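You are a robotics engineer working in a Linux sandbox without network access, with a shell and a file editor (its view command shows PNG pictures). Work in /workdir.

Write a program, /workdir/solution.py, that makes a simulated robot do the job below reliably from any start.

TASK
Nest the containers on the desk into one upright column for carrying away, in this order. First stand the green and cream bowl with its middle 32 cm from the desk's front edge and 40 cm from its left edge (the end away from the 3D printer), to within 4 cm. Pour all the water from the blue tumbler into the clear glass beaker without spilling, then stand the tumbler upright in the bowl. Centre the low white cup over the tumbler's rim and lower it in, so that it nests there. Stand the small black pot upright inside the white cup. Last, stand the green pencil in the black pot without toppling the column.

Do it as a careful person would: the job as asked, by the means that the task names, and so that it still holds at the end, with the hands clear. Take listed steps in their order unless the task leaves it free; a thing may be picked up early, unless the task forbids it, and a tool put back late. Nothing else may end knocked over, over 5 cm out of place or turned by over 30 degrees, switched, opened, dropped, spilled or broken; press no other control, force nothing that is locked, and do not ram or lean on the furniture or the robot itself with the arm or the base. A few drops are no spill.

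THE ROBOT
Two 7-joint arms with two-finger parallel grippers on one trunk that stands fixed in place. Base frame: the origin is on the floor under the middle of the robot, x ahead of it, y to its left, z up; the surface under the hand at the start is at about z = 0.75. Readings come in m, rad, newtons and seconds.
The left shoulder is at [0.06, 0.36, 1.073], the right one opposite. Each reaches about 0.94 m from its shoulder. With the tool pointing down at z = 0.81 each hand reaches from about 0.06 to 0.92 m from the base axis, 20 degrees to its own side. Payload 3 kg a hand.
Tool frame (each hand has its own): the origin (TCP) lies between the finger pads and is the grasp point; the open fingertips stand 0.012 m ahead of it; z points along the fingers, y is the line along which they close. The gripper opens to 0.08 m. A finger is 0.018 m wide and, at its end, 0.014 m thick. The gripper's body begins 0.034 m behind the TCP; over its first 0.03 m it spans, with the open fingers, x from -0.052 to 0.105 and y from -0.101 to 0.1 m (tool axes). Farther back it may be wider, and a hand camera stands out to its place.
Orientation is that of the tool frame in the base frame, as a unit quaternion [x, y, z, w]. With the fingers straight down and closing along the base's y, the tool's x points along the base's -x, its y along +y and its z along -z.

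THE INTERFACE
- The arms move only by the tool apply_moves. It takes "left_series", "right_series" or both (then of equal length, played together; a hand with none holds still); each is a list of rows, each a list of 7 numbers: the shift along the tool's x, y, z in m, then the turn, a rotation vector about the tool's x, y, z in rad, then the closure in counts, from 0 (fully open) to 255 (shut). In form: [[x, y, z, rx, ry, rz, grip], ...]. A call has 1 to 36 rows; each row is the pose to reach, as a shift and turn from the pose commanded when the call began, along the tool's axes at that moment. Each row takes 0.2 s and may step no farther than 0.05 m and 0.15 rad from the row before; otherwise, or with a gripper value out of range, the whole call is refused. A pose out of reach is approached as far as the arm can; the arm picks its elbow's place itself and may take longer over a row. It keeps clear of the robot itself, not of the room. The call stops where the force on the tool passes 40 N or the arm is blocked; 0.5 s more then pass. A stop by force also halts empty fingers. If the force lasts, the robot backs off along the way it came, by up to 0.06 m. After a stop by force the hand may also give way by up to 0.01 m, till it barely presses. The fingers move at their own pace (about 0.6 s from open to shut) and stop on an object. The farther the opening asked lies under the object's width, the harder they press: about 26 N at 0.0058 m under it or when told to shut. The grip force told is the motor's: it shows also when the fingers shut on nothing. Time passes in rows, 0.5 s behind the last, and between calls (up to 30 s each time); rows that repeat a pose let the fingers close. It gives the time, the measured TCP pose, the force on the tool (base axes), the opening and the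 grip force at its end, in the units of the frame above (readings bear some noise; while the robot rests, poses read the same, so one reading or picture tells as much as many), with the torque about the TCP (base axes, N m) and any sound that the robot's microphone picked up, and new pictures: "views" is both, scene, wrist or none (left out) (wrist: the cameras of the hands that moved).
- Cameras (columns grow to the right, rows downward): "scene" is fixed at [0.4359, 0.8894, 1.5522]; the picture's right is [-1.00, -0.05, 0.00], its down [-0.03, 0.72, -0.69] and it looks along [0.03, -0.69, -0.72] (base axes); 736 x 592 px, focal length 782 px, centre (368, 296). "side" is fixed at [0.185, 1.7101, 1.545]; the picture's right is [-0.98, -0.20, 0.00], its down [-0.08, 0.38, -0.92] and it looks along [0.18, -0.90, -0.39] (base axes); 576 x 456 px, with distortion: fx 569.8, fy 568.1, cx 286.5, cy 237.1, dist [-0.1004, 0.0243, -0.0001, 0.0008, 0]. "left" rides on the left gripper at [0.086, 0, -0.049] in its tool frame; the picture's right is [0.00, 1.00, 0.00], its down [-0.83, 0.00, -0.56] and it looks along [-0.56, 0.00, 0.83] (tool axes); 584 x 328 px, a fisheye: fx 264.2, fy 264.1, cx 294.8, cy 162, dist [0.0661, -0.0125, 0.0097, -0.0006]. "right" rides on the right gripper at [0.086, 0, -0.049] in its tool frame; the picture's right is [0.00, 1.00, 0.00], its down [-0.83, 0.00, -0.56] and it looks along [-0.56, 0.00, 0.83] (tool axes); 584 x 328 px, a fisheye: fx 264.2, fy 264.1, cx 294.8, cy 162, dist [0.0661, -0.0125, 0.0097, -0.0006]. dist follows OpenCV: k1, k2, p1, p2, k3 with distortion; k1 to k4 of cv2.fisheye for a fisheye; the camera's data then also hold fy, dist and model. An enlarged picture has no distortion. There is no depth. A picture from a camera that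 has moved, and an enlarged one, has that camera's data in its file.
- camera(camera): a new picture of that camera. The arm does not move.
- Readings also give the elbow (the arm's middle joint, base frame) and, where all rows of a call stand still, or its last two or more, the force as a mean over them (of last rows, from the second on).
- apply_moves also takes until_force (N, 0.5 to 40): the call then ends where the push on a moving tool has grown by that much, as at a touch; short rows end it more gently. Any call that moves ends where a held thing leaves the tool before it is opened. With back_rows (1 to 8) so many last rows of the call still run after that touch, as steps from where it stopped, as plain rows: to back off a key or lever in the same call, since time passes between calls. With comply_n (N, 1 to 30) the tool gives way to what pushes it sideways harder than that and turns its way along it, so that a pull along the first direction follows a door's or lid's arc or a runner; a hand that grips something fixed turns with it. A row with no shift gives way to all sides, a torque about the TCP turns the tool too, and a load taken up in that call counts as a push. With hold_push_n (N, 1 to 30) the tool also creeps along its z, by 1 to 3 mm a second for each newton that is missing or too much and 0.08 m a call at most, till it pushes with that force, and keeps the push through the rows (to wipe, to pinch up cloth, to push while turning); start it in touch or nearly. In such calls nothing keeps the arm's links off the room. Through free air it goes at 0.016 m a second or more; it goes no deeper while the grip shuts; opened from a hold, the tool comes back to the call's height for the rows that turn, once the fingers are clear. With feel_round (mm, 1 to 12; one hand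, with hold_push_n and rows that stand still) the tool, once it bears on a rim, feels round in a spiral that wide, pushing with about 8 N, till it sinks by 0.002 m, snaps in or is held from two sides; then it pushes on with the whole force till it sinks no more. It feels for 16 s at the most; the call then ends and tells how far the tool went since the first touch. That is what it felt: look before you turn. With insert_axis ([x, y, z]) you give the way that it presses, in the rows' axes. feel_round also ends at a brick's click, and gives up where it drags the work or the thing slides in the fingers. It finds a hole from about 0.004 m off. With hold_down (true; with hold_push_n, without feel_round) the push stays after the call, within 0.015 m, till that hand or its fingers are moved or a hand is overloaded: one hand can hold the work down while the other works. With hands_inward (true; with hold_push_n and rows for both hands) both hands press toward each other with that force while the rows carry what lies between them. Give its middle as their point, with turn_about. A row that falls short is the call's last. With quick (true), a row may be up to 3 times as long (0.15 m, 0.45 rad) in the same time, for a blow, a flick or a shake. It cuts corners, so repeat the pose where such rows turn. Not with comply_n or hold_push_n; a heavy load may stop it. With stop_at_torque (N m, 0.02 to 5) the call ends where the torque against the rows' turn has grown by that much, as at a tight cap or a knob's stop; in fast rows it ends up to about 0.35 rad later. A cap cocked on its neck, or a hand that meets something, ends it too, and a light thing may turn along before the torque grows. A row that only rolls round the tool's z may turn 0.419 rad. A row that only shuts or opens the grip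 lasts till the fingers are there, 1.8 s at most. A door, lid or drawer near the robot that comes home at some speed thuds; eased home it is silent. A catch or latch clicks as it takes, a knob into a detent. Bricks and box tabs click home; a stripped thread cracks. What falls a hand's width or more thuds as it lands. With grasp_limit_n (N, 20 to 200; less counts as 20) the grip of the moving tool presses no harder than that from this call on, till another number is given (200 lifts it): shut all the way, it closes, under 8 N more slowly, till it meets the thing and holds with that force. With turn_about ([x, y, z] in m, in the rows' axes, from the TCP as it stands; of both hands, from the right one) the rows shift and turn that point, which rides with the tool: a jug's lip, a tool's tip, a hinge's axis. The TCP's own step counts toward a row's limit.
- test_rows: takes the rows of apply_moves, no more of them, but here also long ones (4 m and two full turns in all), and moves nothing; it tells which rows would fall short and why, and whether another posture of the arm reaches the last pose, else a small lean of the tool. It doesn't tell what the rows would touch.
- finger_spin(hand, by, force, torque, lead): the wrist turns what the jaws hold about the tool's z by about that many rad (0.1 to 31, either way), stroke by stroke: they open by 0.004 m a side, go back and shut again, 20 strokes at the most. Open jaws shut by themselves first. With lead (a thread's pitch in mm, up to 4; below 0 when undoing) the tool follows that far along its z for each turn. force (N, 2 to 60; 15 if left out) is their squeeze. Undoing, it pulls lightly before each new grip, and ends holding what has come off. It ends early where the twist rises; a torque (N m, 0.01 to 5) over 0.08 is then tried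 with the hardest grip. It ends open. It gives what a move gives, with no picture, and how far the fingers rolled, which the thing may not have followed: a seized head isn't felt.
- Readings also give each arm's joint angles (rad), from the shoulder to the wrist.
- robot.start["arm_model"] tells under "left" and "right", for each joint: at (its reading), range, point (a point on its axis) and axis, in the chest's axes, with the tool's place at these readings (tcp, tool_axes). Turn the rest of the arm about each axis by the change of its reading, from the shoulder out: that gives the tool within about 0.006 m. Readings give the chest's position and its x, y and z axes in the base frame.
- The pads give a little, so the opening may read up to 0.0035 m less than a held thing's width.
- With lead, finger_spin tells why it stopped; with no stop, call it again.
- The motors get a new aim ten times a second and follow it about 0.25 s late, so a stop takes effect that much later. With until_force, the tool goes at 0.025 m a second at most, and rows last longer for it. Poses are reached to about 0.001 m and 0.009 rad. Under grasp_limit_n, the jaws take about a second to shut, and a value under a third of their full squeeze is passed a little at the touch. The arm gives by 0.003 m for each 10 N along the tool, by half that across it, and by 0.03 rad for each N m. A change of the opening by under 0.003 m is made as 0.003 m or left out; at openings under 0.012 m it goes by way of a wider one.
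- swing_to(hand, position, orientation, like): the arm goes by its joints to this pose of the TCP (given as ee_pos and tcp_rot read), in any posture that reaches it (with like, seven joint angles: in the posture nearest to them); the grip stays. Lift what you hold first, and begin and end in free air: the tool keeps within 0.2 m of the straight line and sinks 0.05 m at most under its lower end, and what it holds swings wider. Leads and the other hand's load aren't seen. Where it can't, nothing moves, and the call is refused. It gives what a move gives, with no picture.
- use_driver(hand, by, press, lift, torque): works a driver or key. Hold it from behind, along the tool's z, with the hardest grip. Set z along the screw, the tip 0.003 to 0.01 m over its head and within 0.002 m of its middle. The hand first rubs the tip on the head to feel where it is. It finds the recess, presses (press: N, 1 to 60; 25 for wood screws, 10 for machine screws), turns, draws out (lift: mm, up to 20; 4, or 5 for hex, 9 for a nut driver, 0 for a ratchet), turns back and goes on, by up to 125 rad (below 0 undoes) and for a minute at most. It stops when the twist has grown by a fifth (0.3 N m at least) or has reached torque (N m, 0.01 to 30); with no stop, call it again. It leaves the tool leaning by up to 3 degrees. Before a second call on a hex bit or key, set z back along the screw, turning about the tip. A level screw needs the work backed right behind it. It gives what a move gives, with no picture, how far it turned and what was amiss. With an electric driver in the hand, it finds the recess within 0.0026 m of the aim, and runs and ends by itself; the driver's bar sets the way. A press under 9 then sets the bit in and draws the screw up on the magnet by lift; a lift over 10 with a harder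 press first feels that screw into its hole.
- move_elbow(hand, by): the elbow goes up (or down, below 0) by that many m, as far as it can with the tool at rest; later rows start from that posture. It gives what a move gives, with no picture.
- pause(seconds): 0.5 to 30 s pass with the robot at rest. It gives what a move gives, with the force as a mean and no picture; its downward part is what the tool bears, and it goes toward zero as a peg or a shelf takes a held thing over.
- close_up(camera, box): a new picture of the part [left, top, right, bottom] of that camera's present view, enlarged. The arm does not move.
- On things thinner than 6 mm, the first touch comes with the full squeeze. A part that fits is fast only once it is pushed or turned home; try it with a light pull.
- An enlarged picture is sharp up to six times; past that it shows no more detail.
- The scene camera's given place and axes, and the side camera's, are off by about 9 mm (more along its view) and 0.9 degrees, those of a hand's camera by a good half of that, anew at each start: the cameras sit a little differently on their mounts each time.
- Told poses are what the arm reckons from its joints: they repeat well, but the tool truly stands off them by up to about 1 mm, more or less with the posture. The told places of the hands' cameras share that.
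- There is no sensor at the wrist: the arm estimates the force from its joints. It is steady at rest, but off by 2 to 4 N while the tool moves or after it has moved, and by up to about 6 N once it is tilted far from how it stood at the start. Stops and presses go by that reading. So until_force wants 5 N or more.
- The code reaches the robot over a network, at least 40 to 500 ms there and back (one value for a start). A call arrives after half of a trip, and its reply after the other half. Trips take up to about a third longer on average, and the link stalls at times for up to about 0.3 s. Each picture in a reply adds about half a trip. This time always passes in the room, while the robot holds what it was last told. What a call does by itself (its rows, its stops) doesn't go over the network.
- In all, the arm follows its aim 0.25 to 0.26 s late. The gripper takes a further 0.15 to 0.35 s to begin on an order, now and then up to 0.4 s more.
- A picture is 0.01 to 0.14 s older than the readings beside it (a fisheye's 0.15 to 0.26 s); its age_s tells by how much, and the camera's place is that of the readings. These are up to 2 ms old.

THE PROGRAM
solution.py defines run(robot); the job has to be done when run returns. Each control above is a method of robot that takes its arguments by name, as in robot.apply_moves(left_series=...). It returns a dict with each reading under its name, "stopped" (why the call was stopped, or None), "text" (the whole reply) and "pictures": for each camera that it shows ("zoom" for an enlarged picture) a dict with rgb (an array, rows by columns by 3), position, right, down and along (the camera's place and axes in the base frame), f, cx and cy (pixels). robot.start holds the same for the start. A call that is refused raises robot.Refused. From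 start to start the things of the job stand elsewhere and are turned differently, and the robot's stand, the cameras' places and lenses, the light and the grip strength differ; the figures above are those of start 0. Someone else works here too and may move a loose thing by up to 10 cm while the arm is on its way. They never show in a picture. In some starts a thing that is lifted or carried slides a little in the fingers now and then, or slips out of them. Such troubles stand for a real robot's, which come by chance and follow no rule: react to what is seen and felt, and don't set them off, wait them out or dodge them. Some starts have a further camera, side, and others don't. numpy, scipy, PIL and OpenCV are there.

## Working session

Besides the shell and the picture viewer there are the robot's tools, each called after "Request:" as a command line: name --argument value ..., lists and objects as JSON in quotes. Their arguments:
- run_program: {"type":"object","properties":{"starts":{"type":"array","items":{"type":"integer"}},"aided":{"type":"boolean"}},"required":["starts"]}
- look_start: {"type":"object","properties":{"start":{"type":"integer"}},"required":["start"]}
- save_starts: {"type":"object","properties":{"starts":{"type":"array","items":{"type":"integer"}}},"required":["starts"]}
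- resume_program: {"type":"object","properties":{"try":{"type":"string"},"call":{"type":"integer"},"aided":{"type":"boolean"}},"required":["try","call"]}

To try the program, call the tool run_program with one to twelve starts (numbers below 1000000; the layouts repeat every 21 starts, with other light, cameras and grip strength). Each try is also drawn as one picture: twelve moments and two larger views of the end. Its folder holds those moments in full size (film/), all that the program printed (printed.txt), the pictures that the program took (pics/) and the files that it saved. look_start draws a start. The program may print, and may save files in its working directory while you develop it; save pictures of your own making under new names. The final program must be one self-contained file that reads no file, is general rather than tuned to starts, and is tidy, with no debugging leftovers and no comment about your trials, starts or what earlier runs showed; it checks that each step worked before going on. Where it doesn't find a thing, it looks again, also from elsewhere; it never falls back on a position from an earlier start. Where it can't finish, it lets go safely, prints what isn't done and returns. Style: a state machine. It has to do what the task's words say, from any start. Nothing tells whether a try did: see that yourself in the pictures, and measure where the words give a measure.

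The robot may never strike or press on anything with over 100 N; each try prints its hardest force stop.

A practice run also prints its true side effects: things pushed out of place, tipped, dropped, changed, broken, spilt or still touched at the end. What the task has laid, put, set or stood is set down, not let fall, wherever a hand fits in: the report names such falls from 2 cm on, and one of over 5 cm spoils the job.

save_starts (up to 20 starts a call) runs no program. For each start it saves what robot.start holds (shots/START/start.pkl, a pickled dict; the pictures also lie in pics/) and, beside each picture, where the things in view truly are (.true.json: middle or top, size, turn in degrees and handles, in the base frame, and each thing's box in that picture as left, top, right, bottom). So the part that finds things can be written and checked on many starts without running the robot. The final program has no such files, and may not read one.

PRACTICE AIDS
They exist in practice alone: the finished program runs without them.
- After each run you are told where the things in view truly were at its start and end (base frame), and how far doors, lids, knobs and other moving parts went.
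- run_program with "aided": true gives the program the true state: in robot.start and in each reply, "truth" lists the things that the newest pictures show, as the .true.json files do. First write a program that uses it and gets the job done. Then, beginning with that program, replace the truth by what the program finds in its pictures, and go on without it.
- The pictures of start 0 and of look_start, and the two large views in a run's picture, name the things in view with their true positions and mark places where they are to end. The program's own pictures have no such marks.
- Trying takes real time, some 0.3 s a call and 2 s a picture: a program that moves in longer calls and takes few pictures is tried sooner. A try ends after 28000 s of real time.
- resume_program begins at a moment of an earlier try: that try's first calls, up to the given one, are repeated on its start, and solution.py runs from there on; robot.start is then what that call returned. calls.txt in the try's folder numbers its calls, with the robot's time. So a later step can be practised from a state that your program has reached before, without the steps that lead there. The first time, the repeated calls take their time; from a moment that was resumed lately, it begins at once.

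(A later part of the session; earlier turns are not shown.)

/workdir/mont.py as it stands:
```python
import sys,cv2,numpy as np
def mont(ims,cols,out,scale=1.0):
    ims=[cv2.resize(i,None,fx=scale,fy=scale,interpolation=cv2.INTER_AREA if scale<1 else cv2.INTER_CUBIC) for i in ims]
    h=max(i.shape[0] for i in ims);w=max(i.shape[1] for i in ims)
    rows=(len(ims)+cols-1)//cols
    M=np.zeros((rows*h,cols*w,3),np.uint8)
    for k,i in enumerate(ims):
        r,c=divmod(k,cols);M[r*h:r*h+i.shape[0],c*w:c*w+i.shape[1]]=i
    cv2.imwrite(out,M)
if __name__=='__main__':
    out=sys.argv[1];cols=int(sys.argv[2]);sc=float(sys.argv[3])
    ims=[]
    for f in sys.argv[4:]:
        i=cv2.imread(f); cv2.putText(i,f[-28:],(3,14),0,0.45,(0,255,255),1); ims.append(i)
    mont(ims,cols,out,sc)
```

View /workdir/v/a.png

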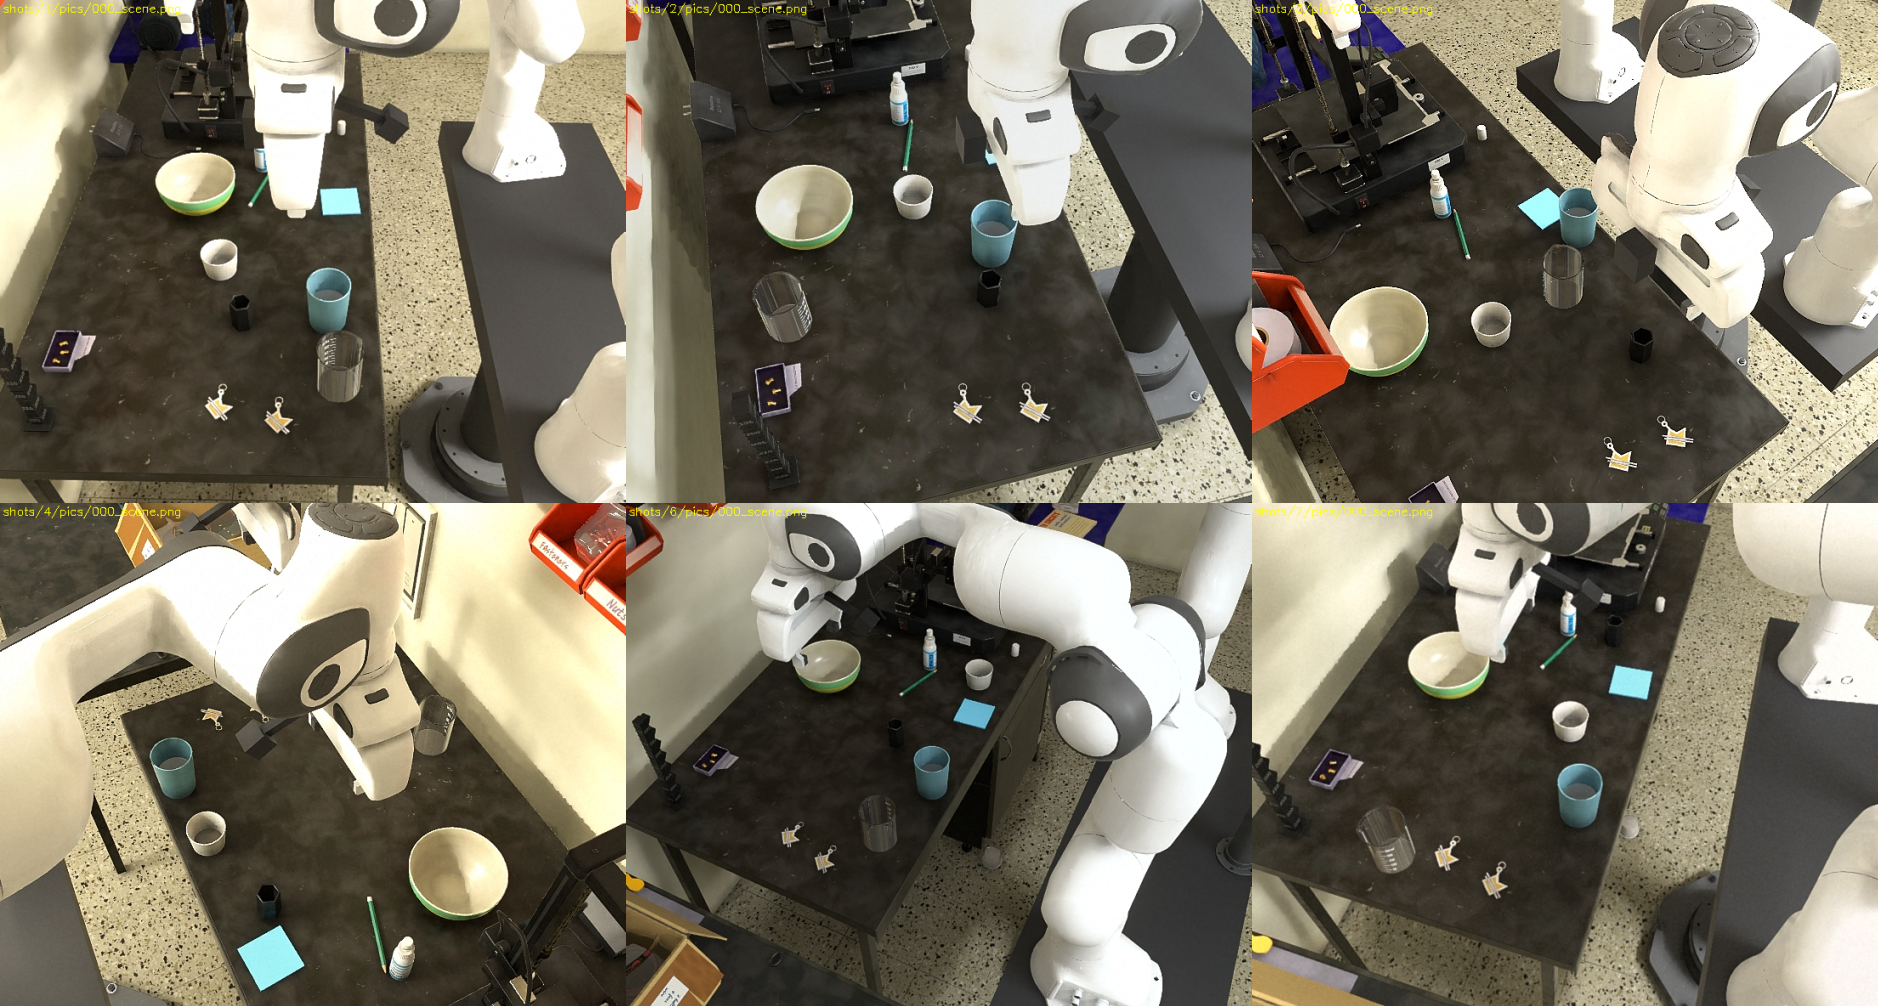

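View /workdir/v/b.png

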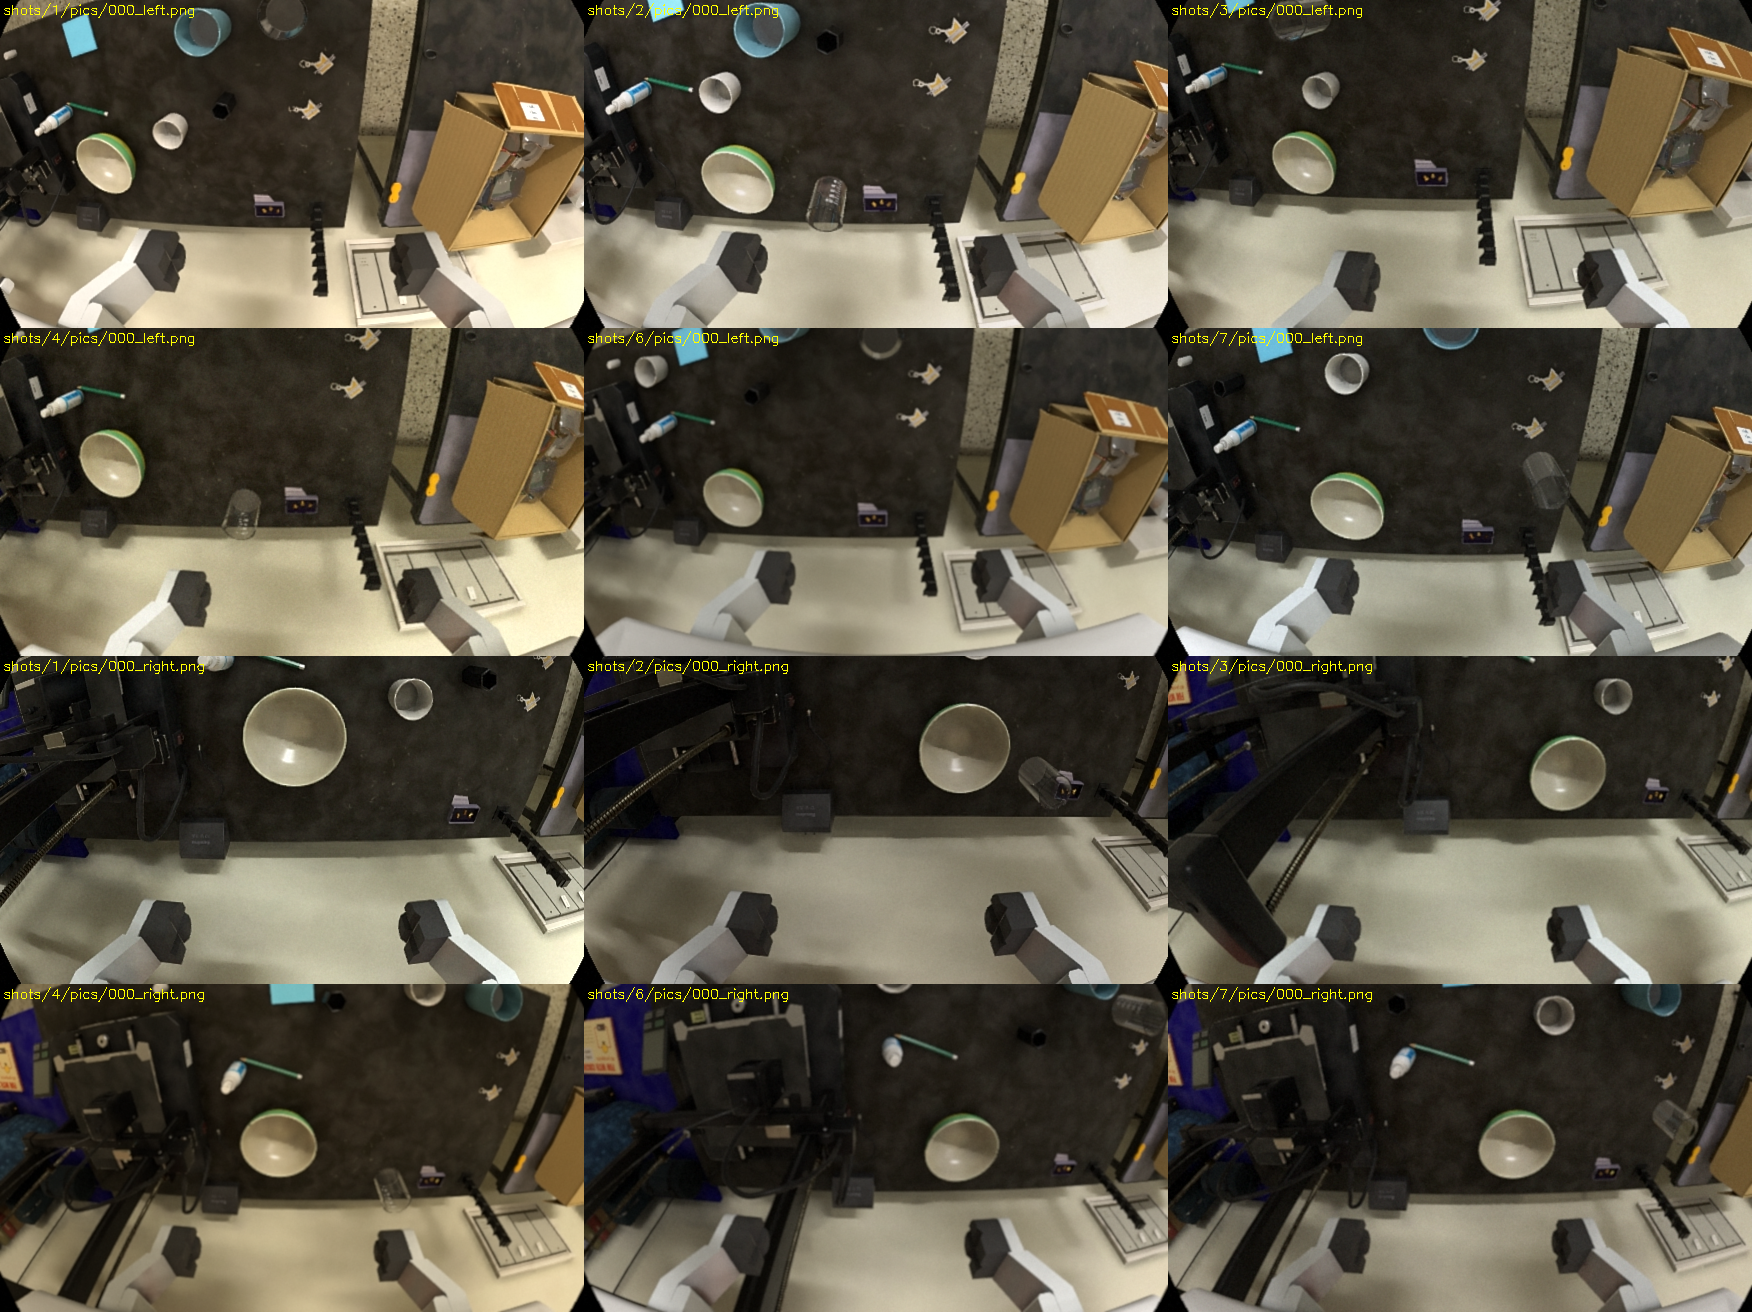

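```bash
cd /workdir; cat > tab2.py <<'E'
import json,pickle,glob,numpy as np
from scipy.spatial.transform import Rotation as Rot
np.set_printoptions(precision=4,suppress=True,linewidth=200)
seen={}
for s in range(40):
    T={}
    for c in ['scene','left','right','side']:
        j=json.load(open(f'shots/{s}/pics/000_{c}.true.json'))
        for t in j['things']:
            k=t['name']+('_top' if 'top' in t else '')
            T.setdefault(k,t)
    dk=np.array(T['black desk top_top']['top']); corner=dk+[-0.30,0.38,0]
    for k,t in T.items():
        if k.split('_')[0] in ['bowl','water tumbler','lab beaker','desiccant cup','printed pot','tool stand','silica cup']: continue
        p=np.array(t.get('centre',t.get('top')))-corner
        key=(k,tuple(np.round(p,2)))
        if key not in seen: seen[key]=1; print(s,k,p,{a:b for a,b in t.items() if a in('size','yaw','foot_top_z','top_z')})
    d=pickle.load(open(f'shots/{s}/start.pkl','rb'))
    if s<10:
      for h in ['left','right']:
        R=Rot.from_quat(d[h+'_tcp_rot']).as_matrix();p=d['pictures'][h]
        print('   ',s,h,R.T@(p['position']-d[h+'_ee_pos']),R.T@p['along'],p['f'],p['cx'],p['cy'],p['rgb'].shape)
E
python3 tab2.py; python3 mont.py v/a.png 3 1 shots/{1,2,3,4,6,7}/pics/000_side.png
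```

```text
0 black desk top_top [ 0.3  -0.38  0.  ] {'size': [0.72, 0.56], 'yaw': -90.0}
0 pencil [ 0.227 -0.624  0.004] {'size': [0.127, 0.007, 0.008], 'yaw': -108.0, 'foot_top_z': [0.748, 0.759]}
0 print head lead [ 0.266 -0.809  0.296] {'top_z': 1.118}
0 spray button [ 0.228 -0.69   0.108] {}
0 gantry end stop [ 0.313 -0.774  0.136] {}
0 spray bottle [ 0.228 -0.69   0.048] {'size': [0.031, 0.031, 0.096], 'yaw': -142.0, 'foot_top_z': [0.75, 0.846]}
0 gantry lead [ 0.411 -0.768  0.146] {'top_z': 0.958}
0 print head [ 0.238 -0.878  0.175] {}
    0 left [ 0.0849  0.     -0.048 ] [-0.5622 -0.0008  0.827 ] 264.2 294.8 162.0 (328, 584, 3)
    0 right [ 0.0862 -0.0002 -0.049 ] [-0.5636 -0.0006  0.8261] 264.2 294.8 162.0 (328, 584, 3)
1 print head lead [ 0.265 -0.809  0.296] {'top_z': 1.118}
1 parts bin [ 0.613 -0.562  0.512] {'size': [0.1, 0.16, 0.072], 'yaw': -90.0, 'foot_top_z': [1.223, 1.3]}
    1 left [ 0.0885 -0.0008 -0.0466] [-0.5619  0.0014  0.8273] 264.2 294.8 162.0 (328, 584, 3)
    1 right [ 0.0859  0.0001 -0.0491] [-0.5609  0.0008  0.8279] 264.2 294.8 162.0 (328, 584, 3)
2 pin bag [ 0.653 -0.562  0.522] {'size': [0.072, 0.052, 0.085], 'yaw': -90.0, 'foot_top_z': [1.229, 1.315]}
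    2 left [ 0.0857  0.0004 -0.048 ] [-0.5634 -0.0013  0.8262] 264.2 294.8 162.0 (328, 584, 3)
    2 right [ 0.0861 -0.0004 -0.0489] [-0.5635  0.0002  0.8262] 264.2 294.8 162.0 (328, 584, 3)
3 filament [ 0.256 -0.974  0.394] {'top_z': 1.34}
3 head end stop [ 0.255 -0.831  0.192] {}
    3 left [ 0.0859 -0.0004 -0.0481] [-0.5626  0.0002  0.8268] 264.2 294.8 162.0 (328, 584, 3)
    3 right [ 0.0857 -0.0001 -0.0488] [-0.5615  0.0001  0.8275] 264.2 294.8 162.0 (328, 584, 3)
4 head end stop [ 0.255 -0.832  0.192] {}
4 parts bin [ 0.613 -0.226  0.512] {'size': [0.1, 0.16, 0.072], 'yaw': -90.0, 'foot_top_z': [1.223, 1.3]}
    4 left [ 0.0854  0.0011 -0.0478] [-0.5617  0.0006  0.8273] 264.2 294.8 162.0 (328, 584, 3)
    4 right [ 0.0851 -0.0003 -0.0481] [-0.5618  0.0006  0.8273] 264.2 294.8 162.0 (328, 584, 3)
5 tape roll [ 0.591 -0.224  0.512] {'size': [0.068, 0.068, 0.024], 'yaw': -90.0, 'foot_top_z': [1.249, 1.275]}
5 wooden block [ 0.604 -0.222  0.49 ] {'size': [0.07, 0.1, 0.022], 'yaw': -90.0, 'foot_top_z': [1.227, 1.252]}
    5 left [ 0.0853  0.     -0.0484] [-0.5613  0.0007  0.8276] 264.2 294.8 162.0 (328, 584, 3)
    5 right [ 0.086  -0.0001 -0.049 ] [-0.5607  0.0007  0.8279] 264.2 294.8 162.0 (328, 584, 3)
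6 printer gantry [ 0.29  -0.908  0.191] {}
    6 left [ 0.087  -0.0005 -0.0471] [-0.5626  0.0016  0.8268] 264.2 294.8 162.0 (328, 584, 3)
    6 right [ 0.0864 -0.0001 -0.0492] [-0.5625  0.0016  0.8268] 264.2 294.8 162.0 (328, 584, 3)
    7 left [ 0.0854 -0.0003 -0.0483] [-0.5633 -0.0005  0.8263] 264.2 294.8 162.0 (328, 584, 3)
    7 right [ 0.0863  0.     -0.0494] [-0.563  -0.001   0.8265] 264.2 294.8 162.0 (328, 584, 3)
    8 left [ 0.0858 -0.0003 -0.0482] [-0.5611  0.0002  0.8277] 264.2 294.8 162.0 (328, 584, 3)
    8 right [ 0.0863 -0.0002 -0.0492] [-0.5605  0.0008  0.828 ] 264.2 294.8 162.0 (328, 584, 3)
9 rubber foot [ 0.56  -0.593  0.492] {'size': [0.024, 0.024, 0.03], 'yaw': -90.0, 'foot_top_z': [1.227, 1.258]}
    9 left [ 0.0861 -0.0007 -0.0484] [-0.5635 -0.0018  0.8261] 264.2 294.8 162.0 (328, 584, 3)
    9 right [ 0.086   0.0001 -0.049 ] [-0.5638 -0.0013  0.8259] 264.2 294.8 162.0 (328, 584, 3)
15 parts bin [ 0.594 -0.834  0.502] {'size': [0.1, 0.198, 0.072], 'yaw': -90.0, 'foot_top_z': [1.213, 1.291]}
16 printed test tower [ 0.52  -0.08   0.121] {'size': [0.04, 0.04, 0.242], 'yaw': -90.0, 'foot_top_z': [0.75, 0.992]}
17 sticky note [ 0.061 -0.585  0.004] {'top_z': 0.754}
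17 sticky note pad [ 0.061 -0.585  0.001] {'size': [0.076, 0.076, 0.003], 'yaw': -85.0, 'foot_top_z': [0.75, 0.753]}
19 pennant key tag [ 0.25  -0.113  0.003] {'size': [0.045, 0.058, 0.005], 'yaw': -142.0, 'foot_top_z': [0.75, 0.755]}
37 nut bag [ 0.597 -0.574  0.502] {'size': [0.053, 0.05, 0.048], 'yaw': -90.0, 'foot_top_z': [1.228, 1.277]}
```

View /workdir/v/a.png

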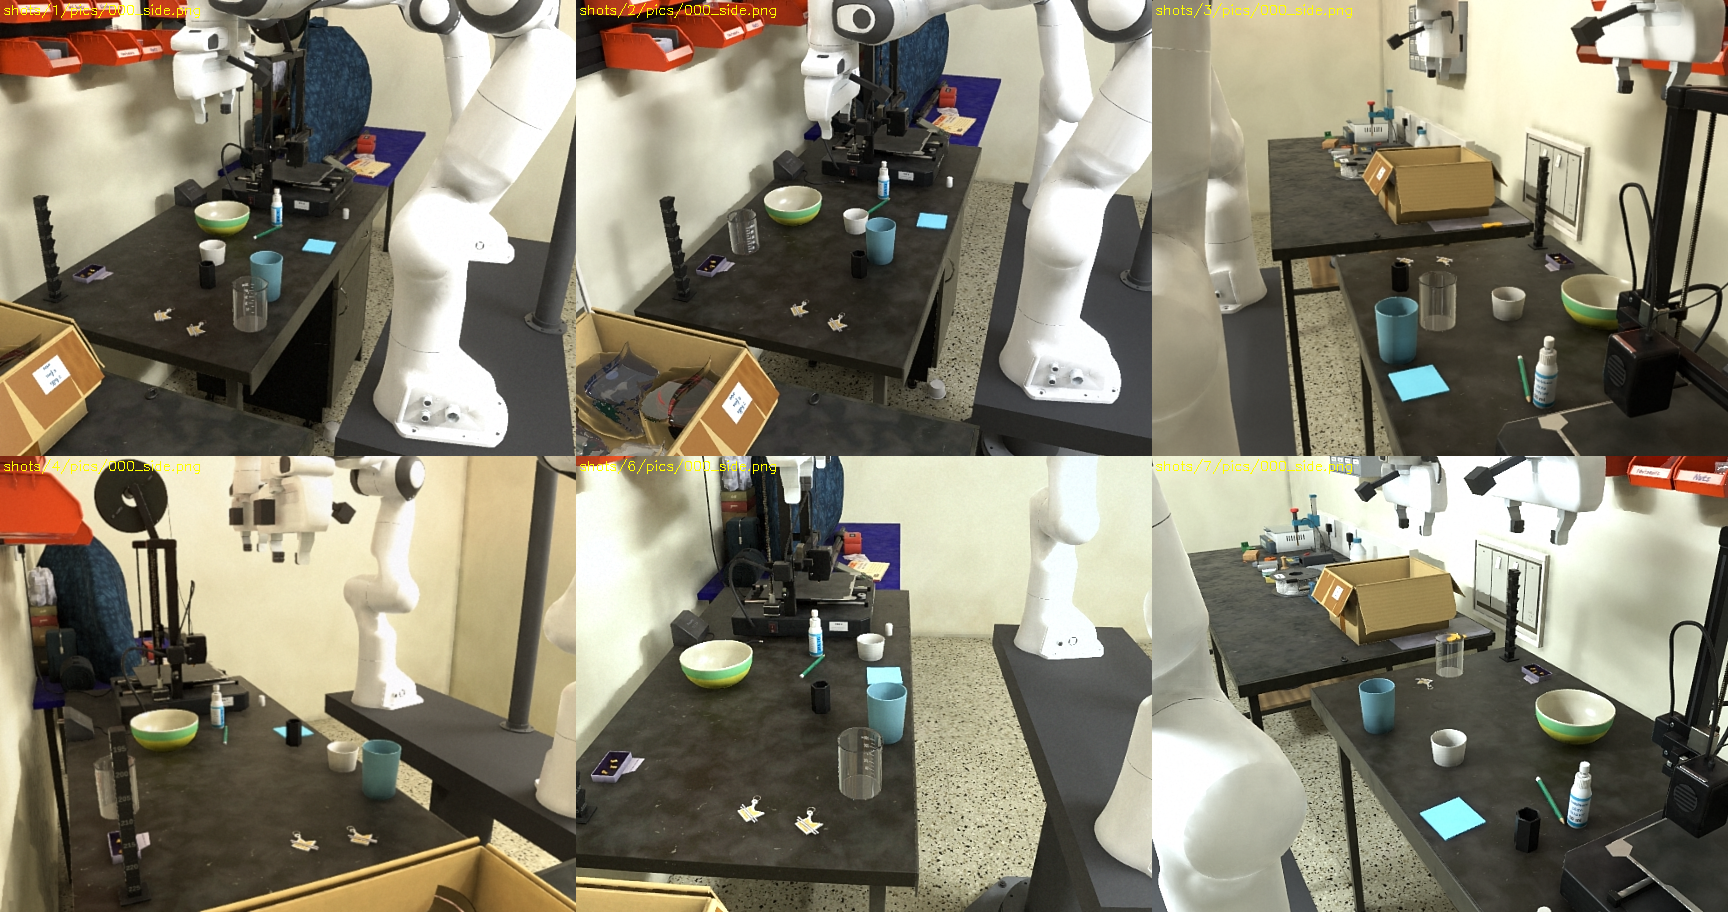

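```bash
cd /workdir; cat > dev.py <<'E'
import numpy as np, cv2, pickle, time
from scipy.spatial.transform import Rotation as Rot
np.set_printoptions(precision=4,suppress=True,linewidth=200)
def unit(v): v=np.asarray(v,float); return v/np.linalg.norm(v)
def rv(v): return Rot.from_rotvec(v).as_matrix()
DOWN=np.diag([-1.,1,-1])
def tool(yaw=0,pitch=0,roll=0):
    "yaw about base z; pitch>0 tips the fingers toward tool -x (away from camera side)"
    return rv([0,0,yaw])@DOWN@rv([0,-pitch,0])@rv([roll,0,0])
class Bot:
    def __init__(s,robot):
        s.r=robot; s.last=robot.start; s.grip={'left':0,'right':0}; s.truth={}; s.note(robot.start); s.log=[]
    def note(s,r):
        for t in r.get('truth') or []:
            if isinstance(t,dict) and 'name' in t: s.truth[t['name']+('_top' if 'top' in t else '')]=t
    def up(s,r):
        s.last={**s.last,**r}; s.note(r); return r
    def pose(s,h): return np.array(s.last[h+'_ee_pos']),Rot.from_quat(s.last[h+'_tcp_rot']).as_matrix()
    def rows(s,h,poses,grip):
        p0,R0=s.pose(h)
        return [list(map(float,R0.T@(p-p0)))+list(map(float,Rot.from_matrix(R0.T@R).as_rotvec()))+[grip] for p,R in poses]
    def play(s,h,poses,grip=None,**k):
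        if grip is not None: s.grip[h]=grip
        for i in range(0,len(poses),36):
            r=s.up(s.r.apply_moves(**{h+'_series':s.rows(h,poses[i:i+36],s.grip[h])},**k))
            if r['stopped']: print('STOP',r['stopped']); break
        return r
    def move(s,h,p,R=None,grip=None,step=0.035,turn=0.12,hold=0,**k):
        p0,R0=s.pose(h); p=np.array(p,float); R=R0 if R is None else R
        w=Rot.from_matrix(R0.T@R).as_rotvec()
        n=int(max(1,np.ceil(np.linalg.norm(p-p0)/step),np.ceil(np.linalg.norm(w)/turn)))
        return s.play(h,[(p0+(p-p0)*t,R0@rv(w*t)) for t in np.arange(1,n+1)/n]+[(p,R)]*hold,grip,**k)
    def cam(s,c):
        r=s.up(s.r.camera(camera=c)); return r['pictures'][c]
    def zoom(s,c,box):
        r=s.up(s.r.close_up(camera=c,box=[int(b) for b in box])); return r['pictures']['zoom']
def project(pic,P):
    P=np.asarray(P,float); R=np.array([pic['right'],pic['down'],pic['along']]); q=(P-pic['position'])@R.T
    x,y=q[...,0]/q[...,2],q[...,1]/q[...,2]
    if pic.get('model')=='fisheye':
        r=np.hypot(q[...,0],q[...,1])+1e-12; th=np.arctan2(r,q[...,2]); k=pic['dist']; t2=th*th
        d=th*(1+t2*(k[0]+t2*(k[1]+t2*(k[2]+t2*k[3])))); x,y=q[...,0]/r*d,q[...,1]/r*d
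    elif pic.get('model')=='radial':
        k=pic['dist']; r2=x*x+y*y; g=1+k[0]*r2+k[1]*r2*r2; x,y=x*g,y*g
    return np.stack([pic['cx']+pic['f']*x,pic['cy']+pic.get('fy',pic['f'])*y],-1)
def boxof(pic,c,r):
    pts=project(pic,np.array(c)+r*np.array([[1,0,0],[-1,0,0],[0,1,0],[0,-1,0],[0,0,1],[0,0,-1]]))
    return [*pts.min(0),*pts.max(0)]
E
cat > solution.py <<'E'
import sys; sys.path.insert(0,'/workdir')
from dev import *
def run(robot):
    import os; print(os.getcwd())
    b=Bot(robot); print(type(robot.start['truth']), str(robot.start['truth'])[:300])
    T=b.truth
    r=b.move('right',[0.35,-0.25,1.15],tool(0,0)); print(r['text'])
    for n,rad in [('water tumbler',.06),('lab beaker',.06),('bowl',.09),('desiccant cup',.045),('printed pot',.04),('pencil',.08)]:
        c=np.array(T[n]['centre'])
        for cam in ['side','scene']:
            z=b.zoom(cam,boxof(robot.start['pictures'][cam],c,rad))
            print(n,cam,{k:(v if k!='rgb' else v.shape) for k,v in z.items()})
    r=b.move('left',[0.50,0.335,1.0],tool(0,-0.3)); print(r['text'])
    p=b.cam('left'); print(b.last['text'])
    z=b.zoom('left',boxof(p,T['water tumbler']['centre'],0.06)); print({k:(v if k!='rgb' else v.shape) for k,v in z.items()})
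    z=b.zoom('left',[0,0,584,328]); print({k:(v if k!='rgb' else v.shape) for k,v in z.items()})
    z=b.zoom('left',[150,200,450,328]); print({k:(v if k!='rgb' else v.shape) for k,v in z.items()})
    print(robot.test_rows(left_series=[[0,0,0.05,0,0,0,0],[-0.5,0,0,0,0,0,0]]))
E
```

```text
(no output)
```

Request:
run_program --starts '[0]' --aided true

```text
start 0: the program ran to its end; ended at 11 s after 19 calls; force stops 0; side effects: none; picture: runs/003_start0/film.png
truly, at the start (base frame, m): bowl middle [0.789, 0.045, 0.783], turned 177.0 degrees; black desk top top [0.65, 0.12, 0.75], turned -90.0 degrees; water tumbler middle [0.421, 0.335, 0.798], turned 41.0 degrees; lab beaker middle [0.735, 0.394, 0.797], turned 110.0 degrees; bowl top [0.789, 0.045, 0.754], turned 177.0 degrees; desiccant cup middle [0.691, -0.171, 0.773], turned 67.0 degrees; printed pot middle [0.497, 0.116, 0.779], turned -82.0 degrees; silica cup top [0.691, -0.171, 0.754], turned 67.0 degrees; pencil middle [0.577, -0.124, 0.754], turned -108.0 degrees; tool stand top [0.497, 0.116, 0.754], turned -82.0 degrees; print head lead middle [0.616, -0.309, 1.046]; spray button middle [0.578, -0.19, 0.858], slid to -0.0 (shut 0.0, open 0.004); gantry end stop middle [0.663, -0.274, 0.886], slid to -0.0 (shut 0.0, open 0.002); spray bottle middle [0.578, -0.19, 0.798], turned -142.0 degrees; gantry lead middle [0.761, -0.268, 0.896]; print head middle [0.588, -0.378, 0.925], slid to 0.0 (shut 0.0, open 0.17)
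truly, at the end (base frame, m): bowl middle [0.789, 0.045, 0.783], turned 177.0 degrees; black desk top top [0.65, 0.12, 0.75], turned -90.0 degrees; water tumbler middle [0.421, 0.335, 0.798], turned 41.0 degrees; lab beaker middle [0.735, 0.394, 0.797], turned 110.0 degrees; bowl top [0.789, 0.045, 0.754], turned 177.0 degrees; desiccant cup middle [0.691, -0.171, 0.773], turned 67.0 degrees; printed pot middle [0.497, 0.116, 0.779], turned -82.0 degrees; silica cup top [0.691, -0.171, 0.754], turned 67.0 degrees; pencil middle [0.577, -0.124, 0.754], turned -108.0 degrees; tool stand top [0.497, 0.116, 0.754], turned -82.0 degrees; pennant key tag middle [0.508, 0.408, 0.753], turned -137.0 degrees; pennant key tag middle [0.6, 0.387, 0.753], turned -142.0 degrees; print head lead middle [0.616, -0.309, 1.046]; print head middle [0.588, -0.378, 0.925], slid to 0.0 (shut 0.0, open 0.17); spray button middle [0.578, -0.19, 0.858], slid to -0.0 (shut 0.0, open 0.004); rubber grommet middle [0.48, 0.623, 0.753], turned 0.0 degrees
truly, parts that move: spray button slides from 0 (shut) to 4 (open) mm: -0 at the start, -0 to -0 on the way, -0 at the end; gantry end stop slides from 0 (shut) to 2 (open) mm: -0 at the start, -0 to -0 on the way, -0 at the end; print head slides from 0 (shut) to 170 (open) mm: 0 at the start, 0 to 0 on the way, 0 at the end; printer gantry slides from 0 (shut) to 200 (open) mm: -0 at the start, -0 to -0 on the way, -0 at the end
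would fall short: row 2 (row 2: the arm is stretched; short by 0.18 m and 0.0 rad; no clear posture reaches the last pose from here)', 'left hand would fall short': 'row 2 (row 2: the arm is stretched; short by 0.18 m and 0.0 rad; no clear posture reaches the last pose from here)', 'truth': [{'name': 'bowl', 'centre': [0.789, 0.045, 0.783], 'size': [0.156, 0.152, 0.066], 'yaw': 177.0, 'tilt': 0, 'foot_top_z': [0.75, 0.816]}, {'name': 'black desk top', 'top': [0.65, 0.12, 0.75], 'size': [0.72, 0.56], 'yaw': -90.0}, {'name': 'water tumbler', 'centre': [0.421, 0.335, 0.798], 'size': [0.072, 0.07, 0.095], 'yaw': 41.0, 'tilt': 0, 'foot_top_z': [0.75, 0.845]}, {'name': 'lab beaker', 'centre': [0.735, 0.394, 0.797], 'size': [0.075, 0.071, 0.095], 'yaw': 110.0, 'tilt': 0, 'foot_top_z': [0.75, 0.845]}, {'name': 'bowl', 'top': [0.789, 0.045, 0.754], 'size': [0.059, 0.059], 'yaw': 177.0}, {'name': 'desiccant cup', 'centre': [0.691, -0.171, 0.773], 'size': [0.066, 0.064, 0.045], 'yaw': 67.0, 'tilt': 0, 'foot_top_z': [0.75, 0.795]}, {'name': 'printed pot', 'centre': [0.497, 0.116, 0.779], 'size': [0.038, 0.038, 0.058], 'yaw': -82.0, 'tilt': 0, 'foot_top_z': [0.75, 0.808]}, {'name': 'silica cup', 'top': [0.691, -0.171, 0.754], 'size': [0.038, 0.038], 'yaw': 67.0}, {'name': 'pencil', 'centre': [0.577, -0.124, 0.754], 'size': [0.127, 0.007, 0.008], 'yaw': -108.0, 'tilt': 30, 'foot_top_z': [0.748, 0.759]}, {'name': 'tool stand', 'top': [0.497, 0.116, 0.754], 'size': [0.024, 0.024], 'yaw': -82.0}, {'name': 'pennant key tag', 'centre': [0.508, 0.408, 0.753], 'size': [0.045, 0.058, 0.005], 'yaw': -137.0, 'tilt': 0, 'foot_top_z': [0.75, 0.755]}, {'name': 'pennant key tag', 'centre': [0.6, 0.387, 0.753], 'size': [0.045, 0.058, 0.005], 'yaw': -142.0, 'tilt': 0, 'foot_top_z': [0.75, 0.755]}, {'name':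 'print head lead', 'centre': [0.616, -0.309, 1.046], 'corners': [[0.655, -0.263, 0.957], [0.633, -0.265, 1.037], [0.601, -0.355, 1.054], [0.604, -0.362, 0.971]], 'top_z': 1.118}, {'name': 'filament', 'centre': [0.606, -0.474, 1.144], 'corners': [[0.618, -0.53, 1.34], [0.593, -0.377, 0.98], [0.592, -0.377, 0.977], [0.618, -0.53, 1.34]], 'top_z': 1.34}, {'name': 'print head', 'centre': [0.588, -0.378, 0.925], 'moves': 'slides', 'axis': [0.0, -1.0, 0.0], 'now': 0.0, 'shut_open': [0.0, 0.17]}, {'name': 'spray button', 'centre': [0.578, -0.19, 0.858], 'handles': [[0.578, -0.19, 0.864]], 'moves': 'slides', 'axis': [0.0, 0.0, -1.0], 'now': -0.0, 'shut_open': [0.0, 0.004]}], 'pictures': {}}
```

```bash
cd /workdir; ls runs/003_start0 runs/003_start0/pics; cut -c1-420 runs/003_start0/printed.txt | head -80 | grep -v "^\(bowl\|lab\|desic\|printed\|pencil\)"; cat runs/003_start0/calls.txt | cut -c1-200 | head -5; python3 mont.py v/a.png 5 0.6 runs/003_start0/pics/*zoom.png
```

```text
runs/003_start0:
calls.txt
film
film.png
pics
printed.txt
solution.py

runs/003_start0/pics:
000_left.json
000_left.png
000_right.json
000_right.png
000_scene.json
000_scene.png
000_side.json
000_side.png
002_zoom.json
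002_zoom.png
003_zoom.json
003_zoom.png
004_zoom.json
004_zoom.png
005_zoom.json
005_zoom.png
006_zoom.json
006_zoom.png
007_zoom.json
007_zoom.png
008_zoom.json
008_zoom.png
010_zoom.json
010_zoom.png
011_zoom.json
011_zoom.png
012_zoom.json
012_zoom.png
013_zoom.json
013_zoom.png
014_zoom.json
014_zoom.png
016_left.json
016_left.png
017_zoom.json
017_zoom.png
018_zoom.json
018_zoom.png
019_zoom.json
019_zoom.png
/workdir/runs/003_start0
<class 'list'> [{'name': 'bowl', 'centre': [0.789, 0.045, 0.783], 'size': [0.156, 0.152, 0.066], 'yaw': 177.0, 'tilt': 0, 'foot_top_z': [0.75, 0.816]}, {'name': 'black desk top', 'top': [0.65, 0.12, 0.75], 'size': [0.72, 0.56], 'yaw': -90.0}, {'name': 'water tumbler', 'centre': [0.421, 0.335, 0.798], 'size': [0.07
clock: 2.5
left_ee_pos: [0.4192, 0.3544, 1.1215]
left_tcp_rot: [0.0, 1.0, 0.0, 0.0]
left_force: [0.2, 0.0, -0.4]
left_torque: [0.0, 0.05, -0.03]
left_width: 0.08
left_grip_force: 0.1
left_joint angles: [0.056, -0.628, -0.033, 2.534, -0.021, 1.234, 0.035]
left_elbow: [-0.0589, 0.3689, 1.3772]
right_ee_pos: [0.3498, -0.25, 1.1494]
right_tcp_rot: [0.0, 1.0, 0.001, 0.002]
right_force: [0.7, 0.1, -2.1]
right_torque: [-0.19, 0.1, -0.15]
right_width: 0.08
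right_grip_force: 0.1
right_joint angles: [0.372, -0.81, -0.007, 2.578, -0.003, 1.37, 0.367]
right_elbow: [-0.0999, -0.423, 1.3509]
right joints allow a turn about the tool's z of: [2.793, -5.061]
chest position: [0.0002, 0.0, 1.0732]
chest axes: [[1.0, 0.0, -0.0002], [0.0, 1.0, -0.0001], [0.0002, 0.0001, 1.0]]
water tumbler side {'position': array([0.185 , 1.7101, 1.545 ]), 'right': array([-0.9803, -0.1976,  0.    ]), 'down': array([-0.0767,  0.3802, -0.9217]), 'along': array([ 0.1822, -0.9035, -0.3879]), 'f': 6595.3, 'cx': 125.6, 'cy': -382.5, 'age_s': 0.076, 'rgb': (454, 576, 3)}
water tumbler scene {'position': array([0.4359, 0.8894, 1.5522]), 'right': array([-0.9989, -0.0469,  0.    ]), 'down': array([-0.0338,  0.7195, -0.6937]), 'along': array([ 0.0325, -0.693 , -0.7202]), 'f': 5576.0, 'cx': 125.5, 'cy': -463.6, 'age_s': 0.056, 'rgb': (592, 736, 3)}
clock: 8.7
left_ee_pos: [0.4998, 0.3351, 1.0]
left_tcp_rot: [0.001, 0.989, -0.002, -0.149]
left_force: [-1.2, 0.5, -0.2]
left_torque: [0.01, -0.15, 0.05]
left_width: 0.08
left_grip_force: 0.1
left_joint angles: [0.073, -0.059, -0.024, 2.29, 0.017, 1.211, 0.04]
left_elbow: [0.123, 0.3571, 1.3929]
right_ee_pos: [0.3496, -0.25, 1.1498]
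right_tcp_rot: [0.0, 1.0, 0.0, 0.001]
right_force: [0.3, 0.1, -0.8]
right_torque: [-0.02, 0.0, 0.0]
right_width: 0.08
right_grip_force: 0.0
right_joint angles: [0.37, -0.806, -0.005, 2.574, -0.005, 1.372, 0.368]
right_elbow: [-0.0989, -0.422, 1.351]
left joints allow a turn about the tool's z of: [3.665, -1.92]
chest position: [-0.0002, -0.0001, 1.0732]
chest axes: [[1.0, -0.0001, 0.0002], [0.0001, 1.0, 0.0], [-0.0002, 0.0, 1.0]]
taken
{'position': array([0.4327, 0.3352, 1.071 ]), 'right': array([ 0.0004,  1.    , -0.0043]), 'down': array([0.9548, 0.001 , 0.2973]), 'along': array([ 0.2973, -0.0042, -0.9548]), 'f': 1148.7, 'cx': 290.7, 'cy': 732.5, 'age_s': 0.213, 'rgb': (584, 584, 3)}
{'position': array([0.4327, 0.3352, 1.071 ]), 'right': array([ 0.0004,  1.    , -0.0043]), 'down': array([0.9548, 0.001 , 0.2975]), 'along': array([ 0.2975, -0.0042, -0.9548]), 'f': 136.2, 'cx': 291.8, 'cy': 291.8, 'age_s': 0.218, 'rgb': (584, 584, 3)}
{'position': array([0.4327, 0.3353, 1.0711]), 'right': array([ 0.0004,  1.    , -0.0043]), 'down': array([0.9547, 0.001 , 0.2975]), 'along': array([ 0.2975, -0.0042, -0.9547]), 'f': 411.4, 'cx': 279.4, 'cy': 99.2, 'age_s': 0.223, 'rgb': (584, 584, 3)}
{'stopped': None, 'text': 'left hand would fall short: row 2 (row 2: the arm is stretched; short by 0.18 m and 0.0 rad; no clear posture reaches the last pose from here)', 'left hand would fall short': 'row 2 (row 2: the arm is stretched; short by 0.18 m and 0.0 rad; no clear posture reaches the last pose from here)', 'truth': [{'name': 'bowl', 'centre': [0.789, 0.045, 0.783], 'size': [0.156, 0.152, 0.066], 'yaw': 17
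1 2.5 s apply_moves
2 2.7 s close_up
3 3.1 s close_up
4 3.5 s close_up
5 3.9 s close_up
```

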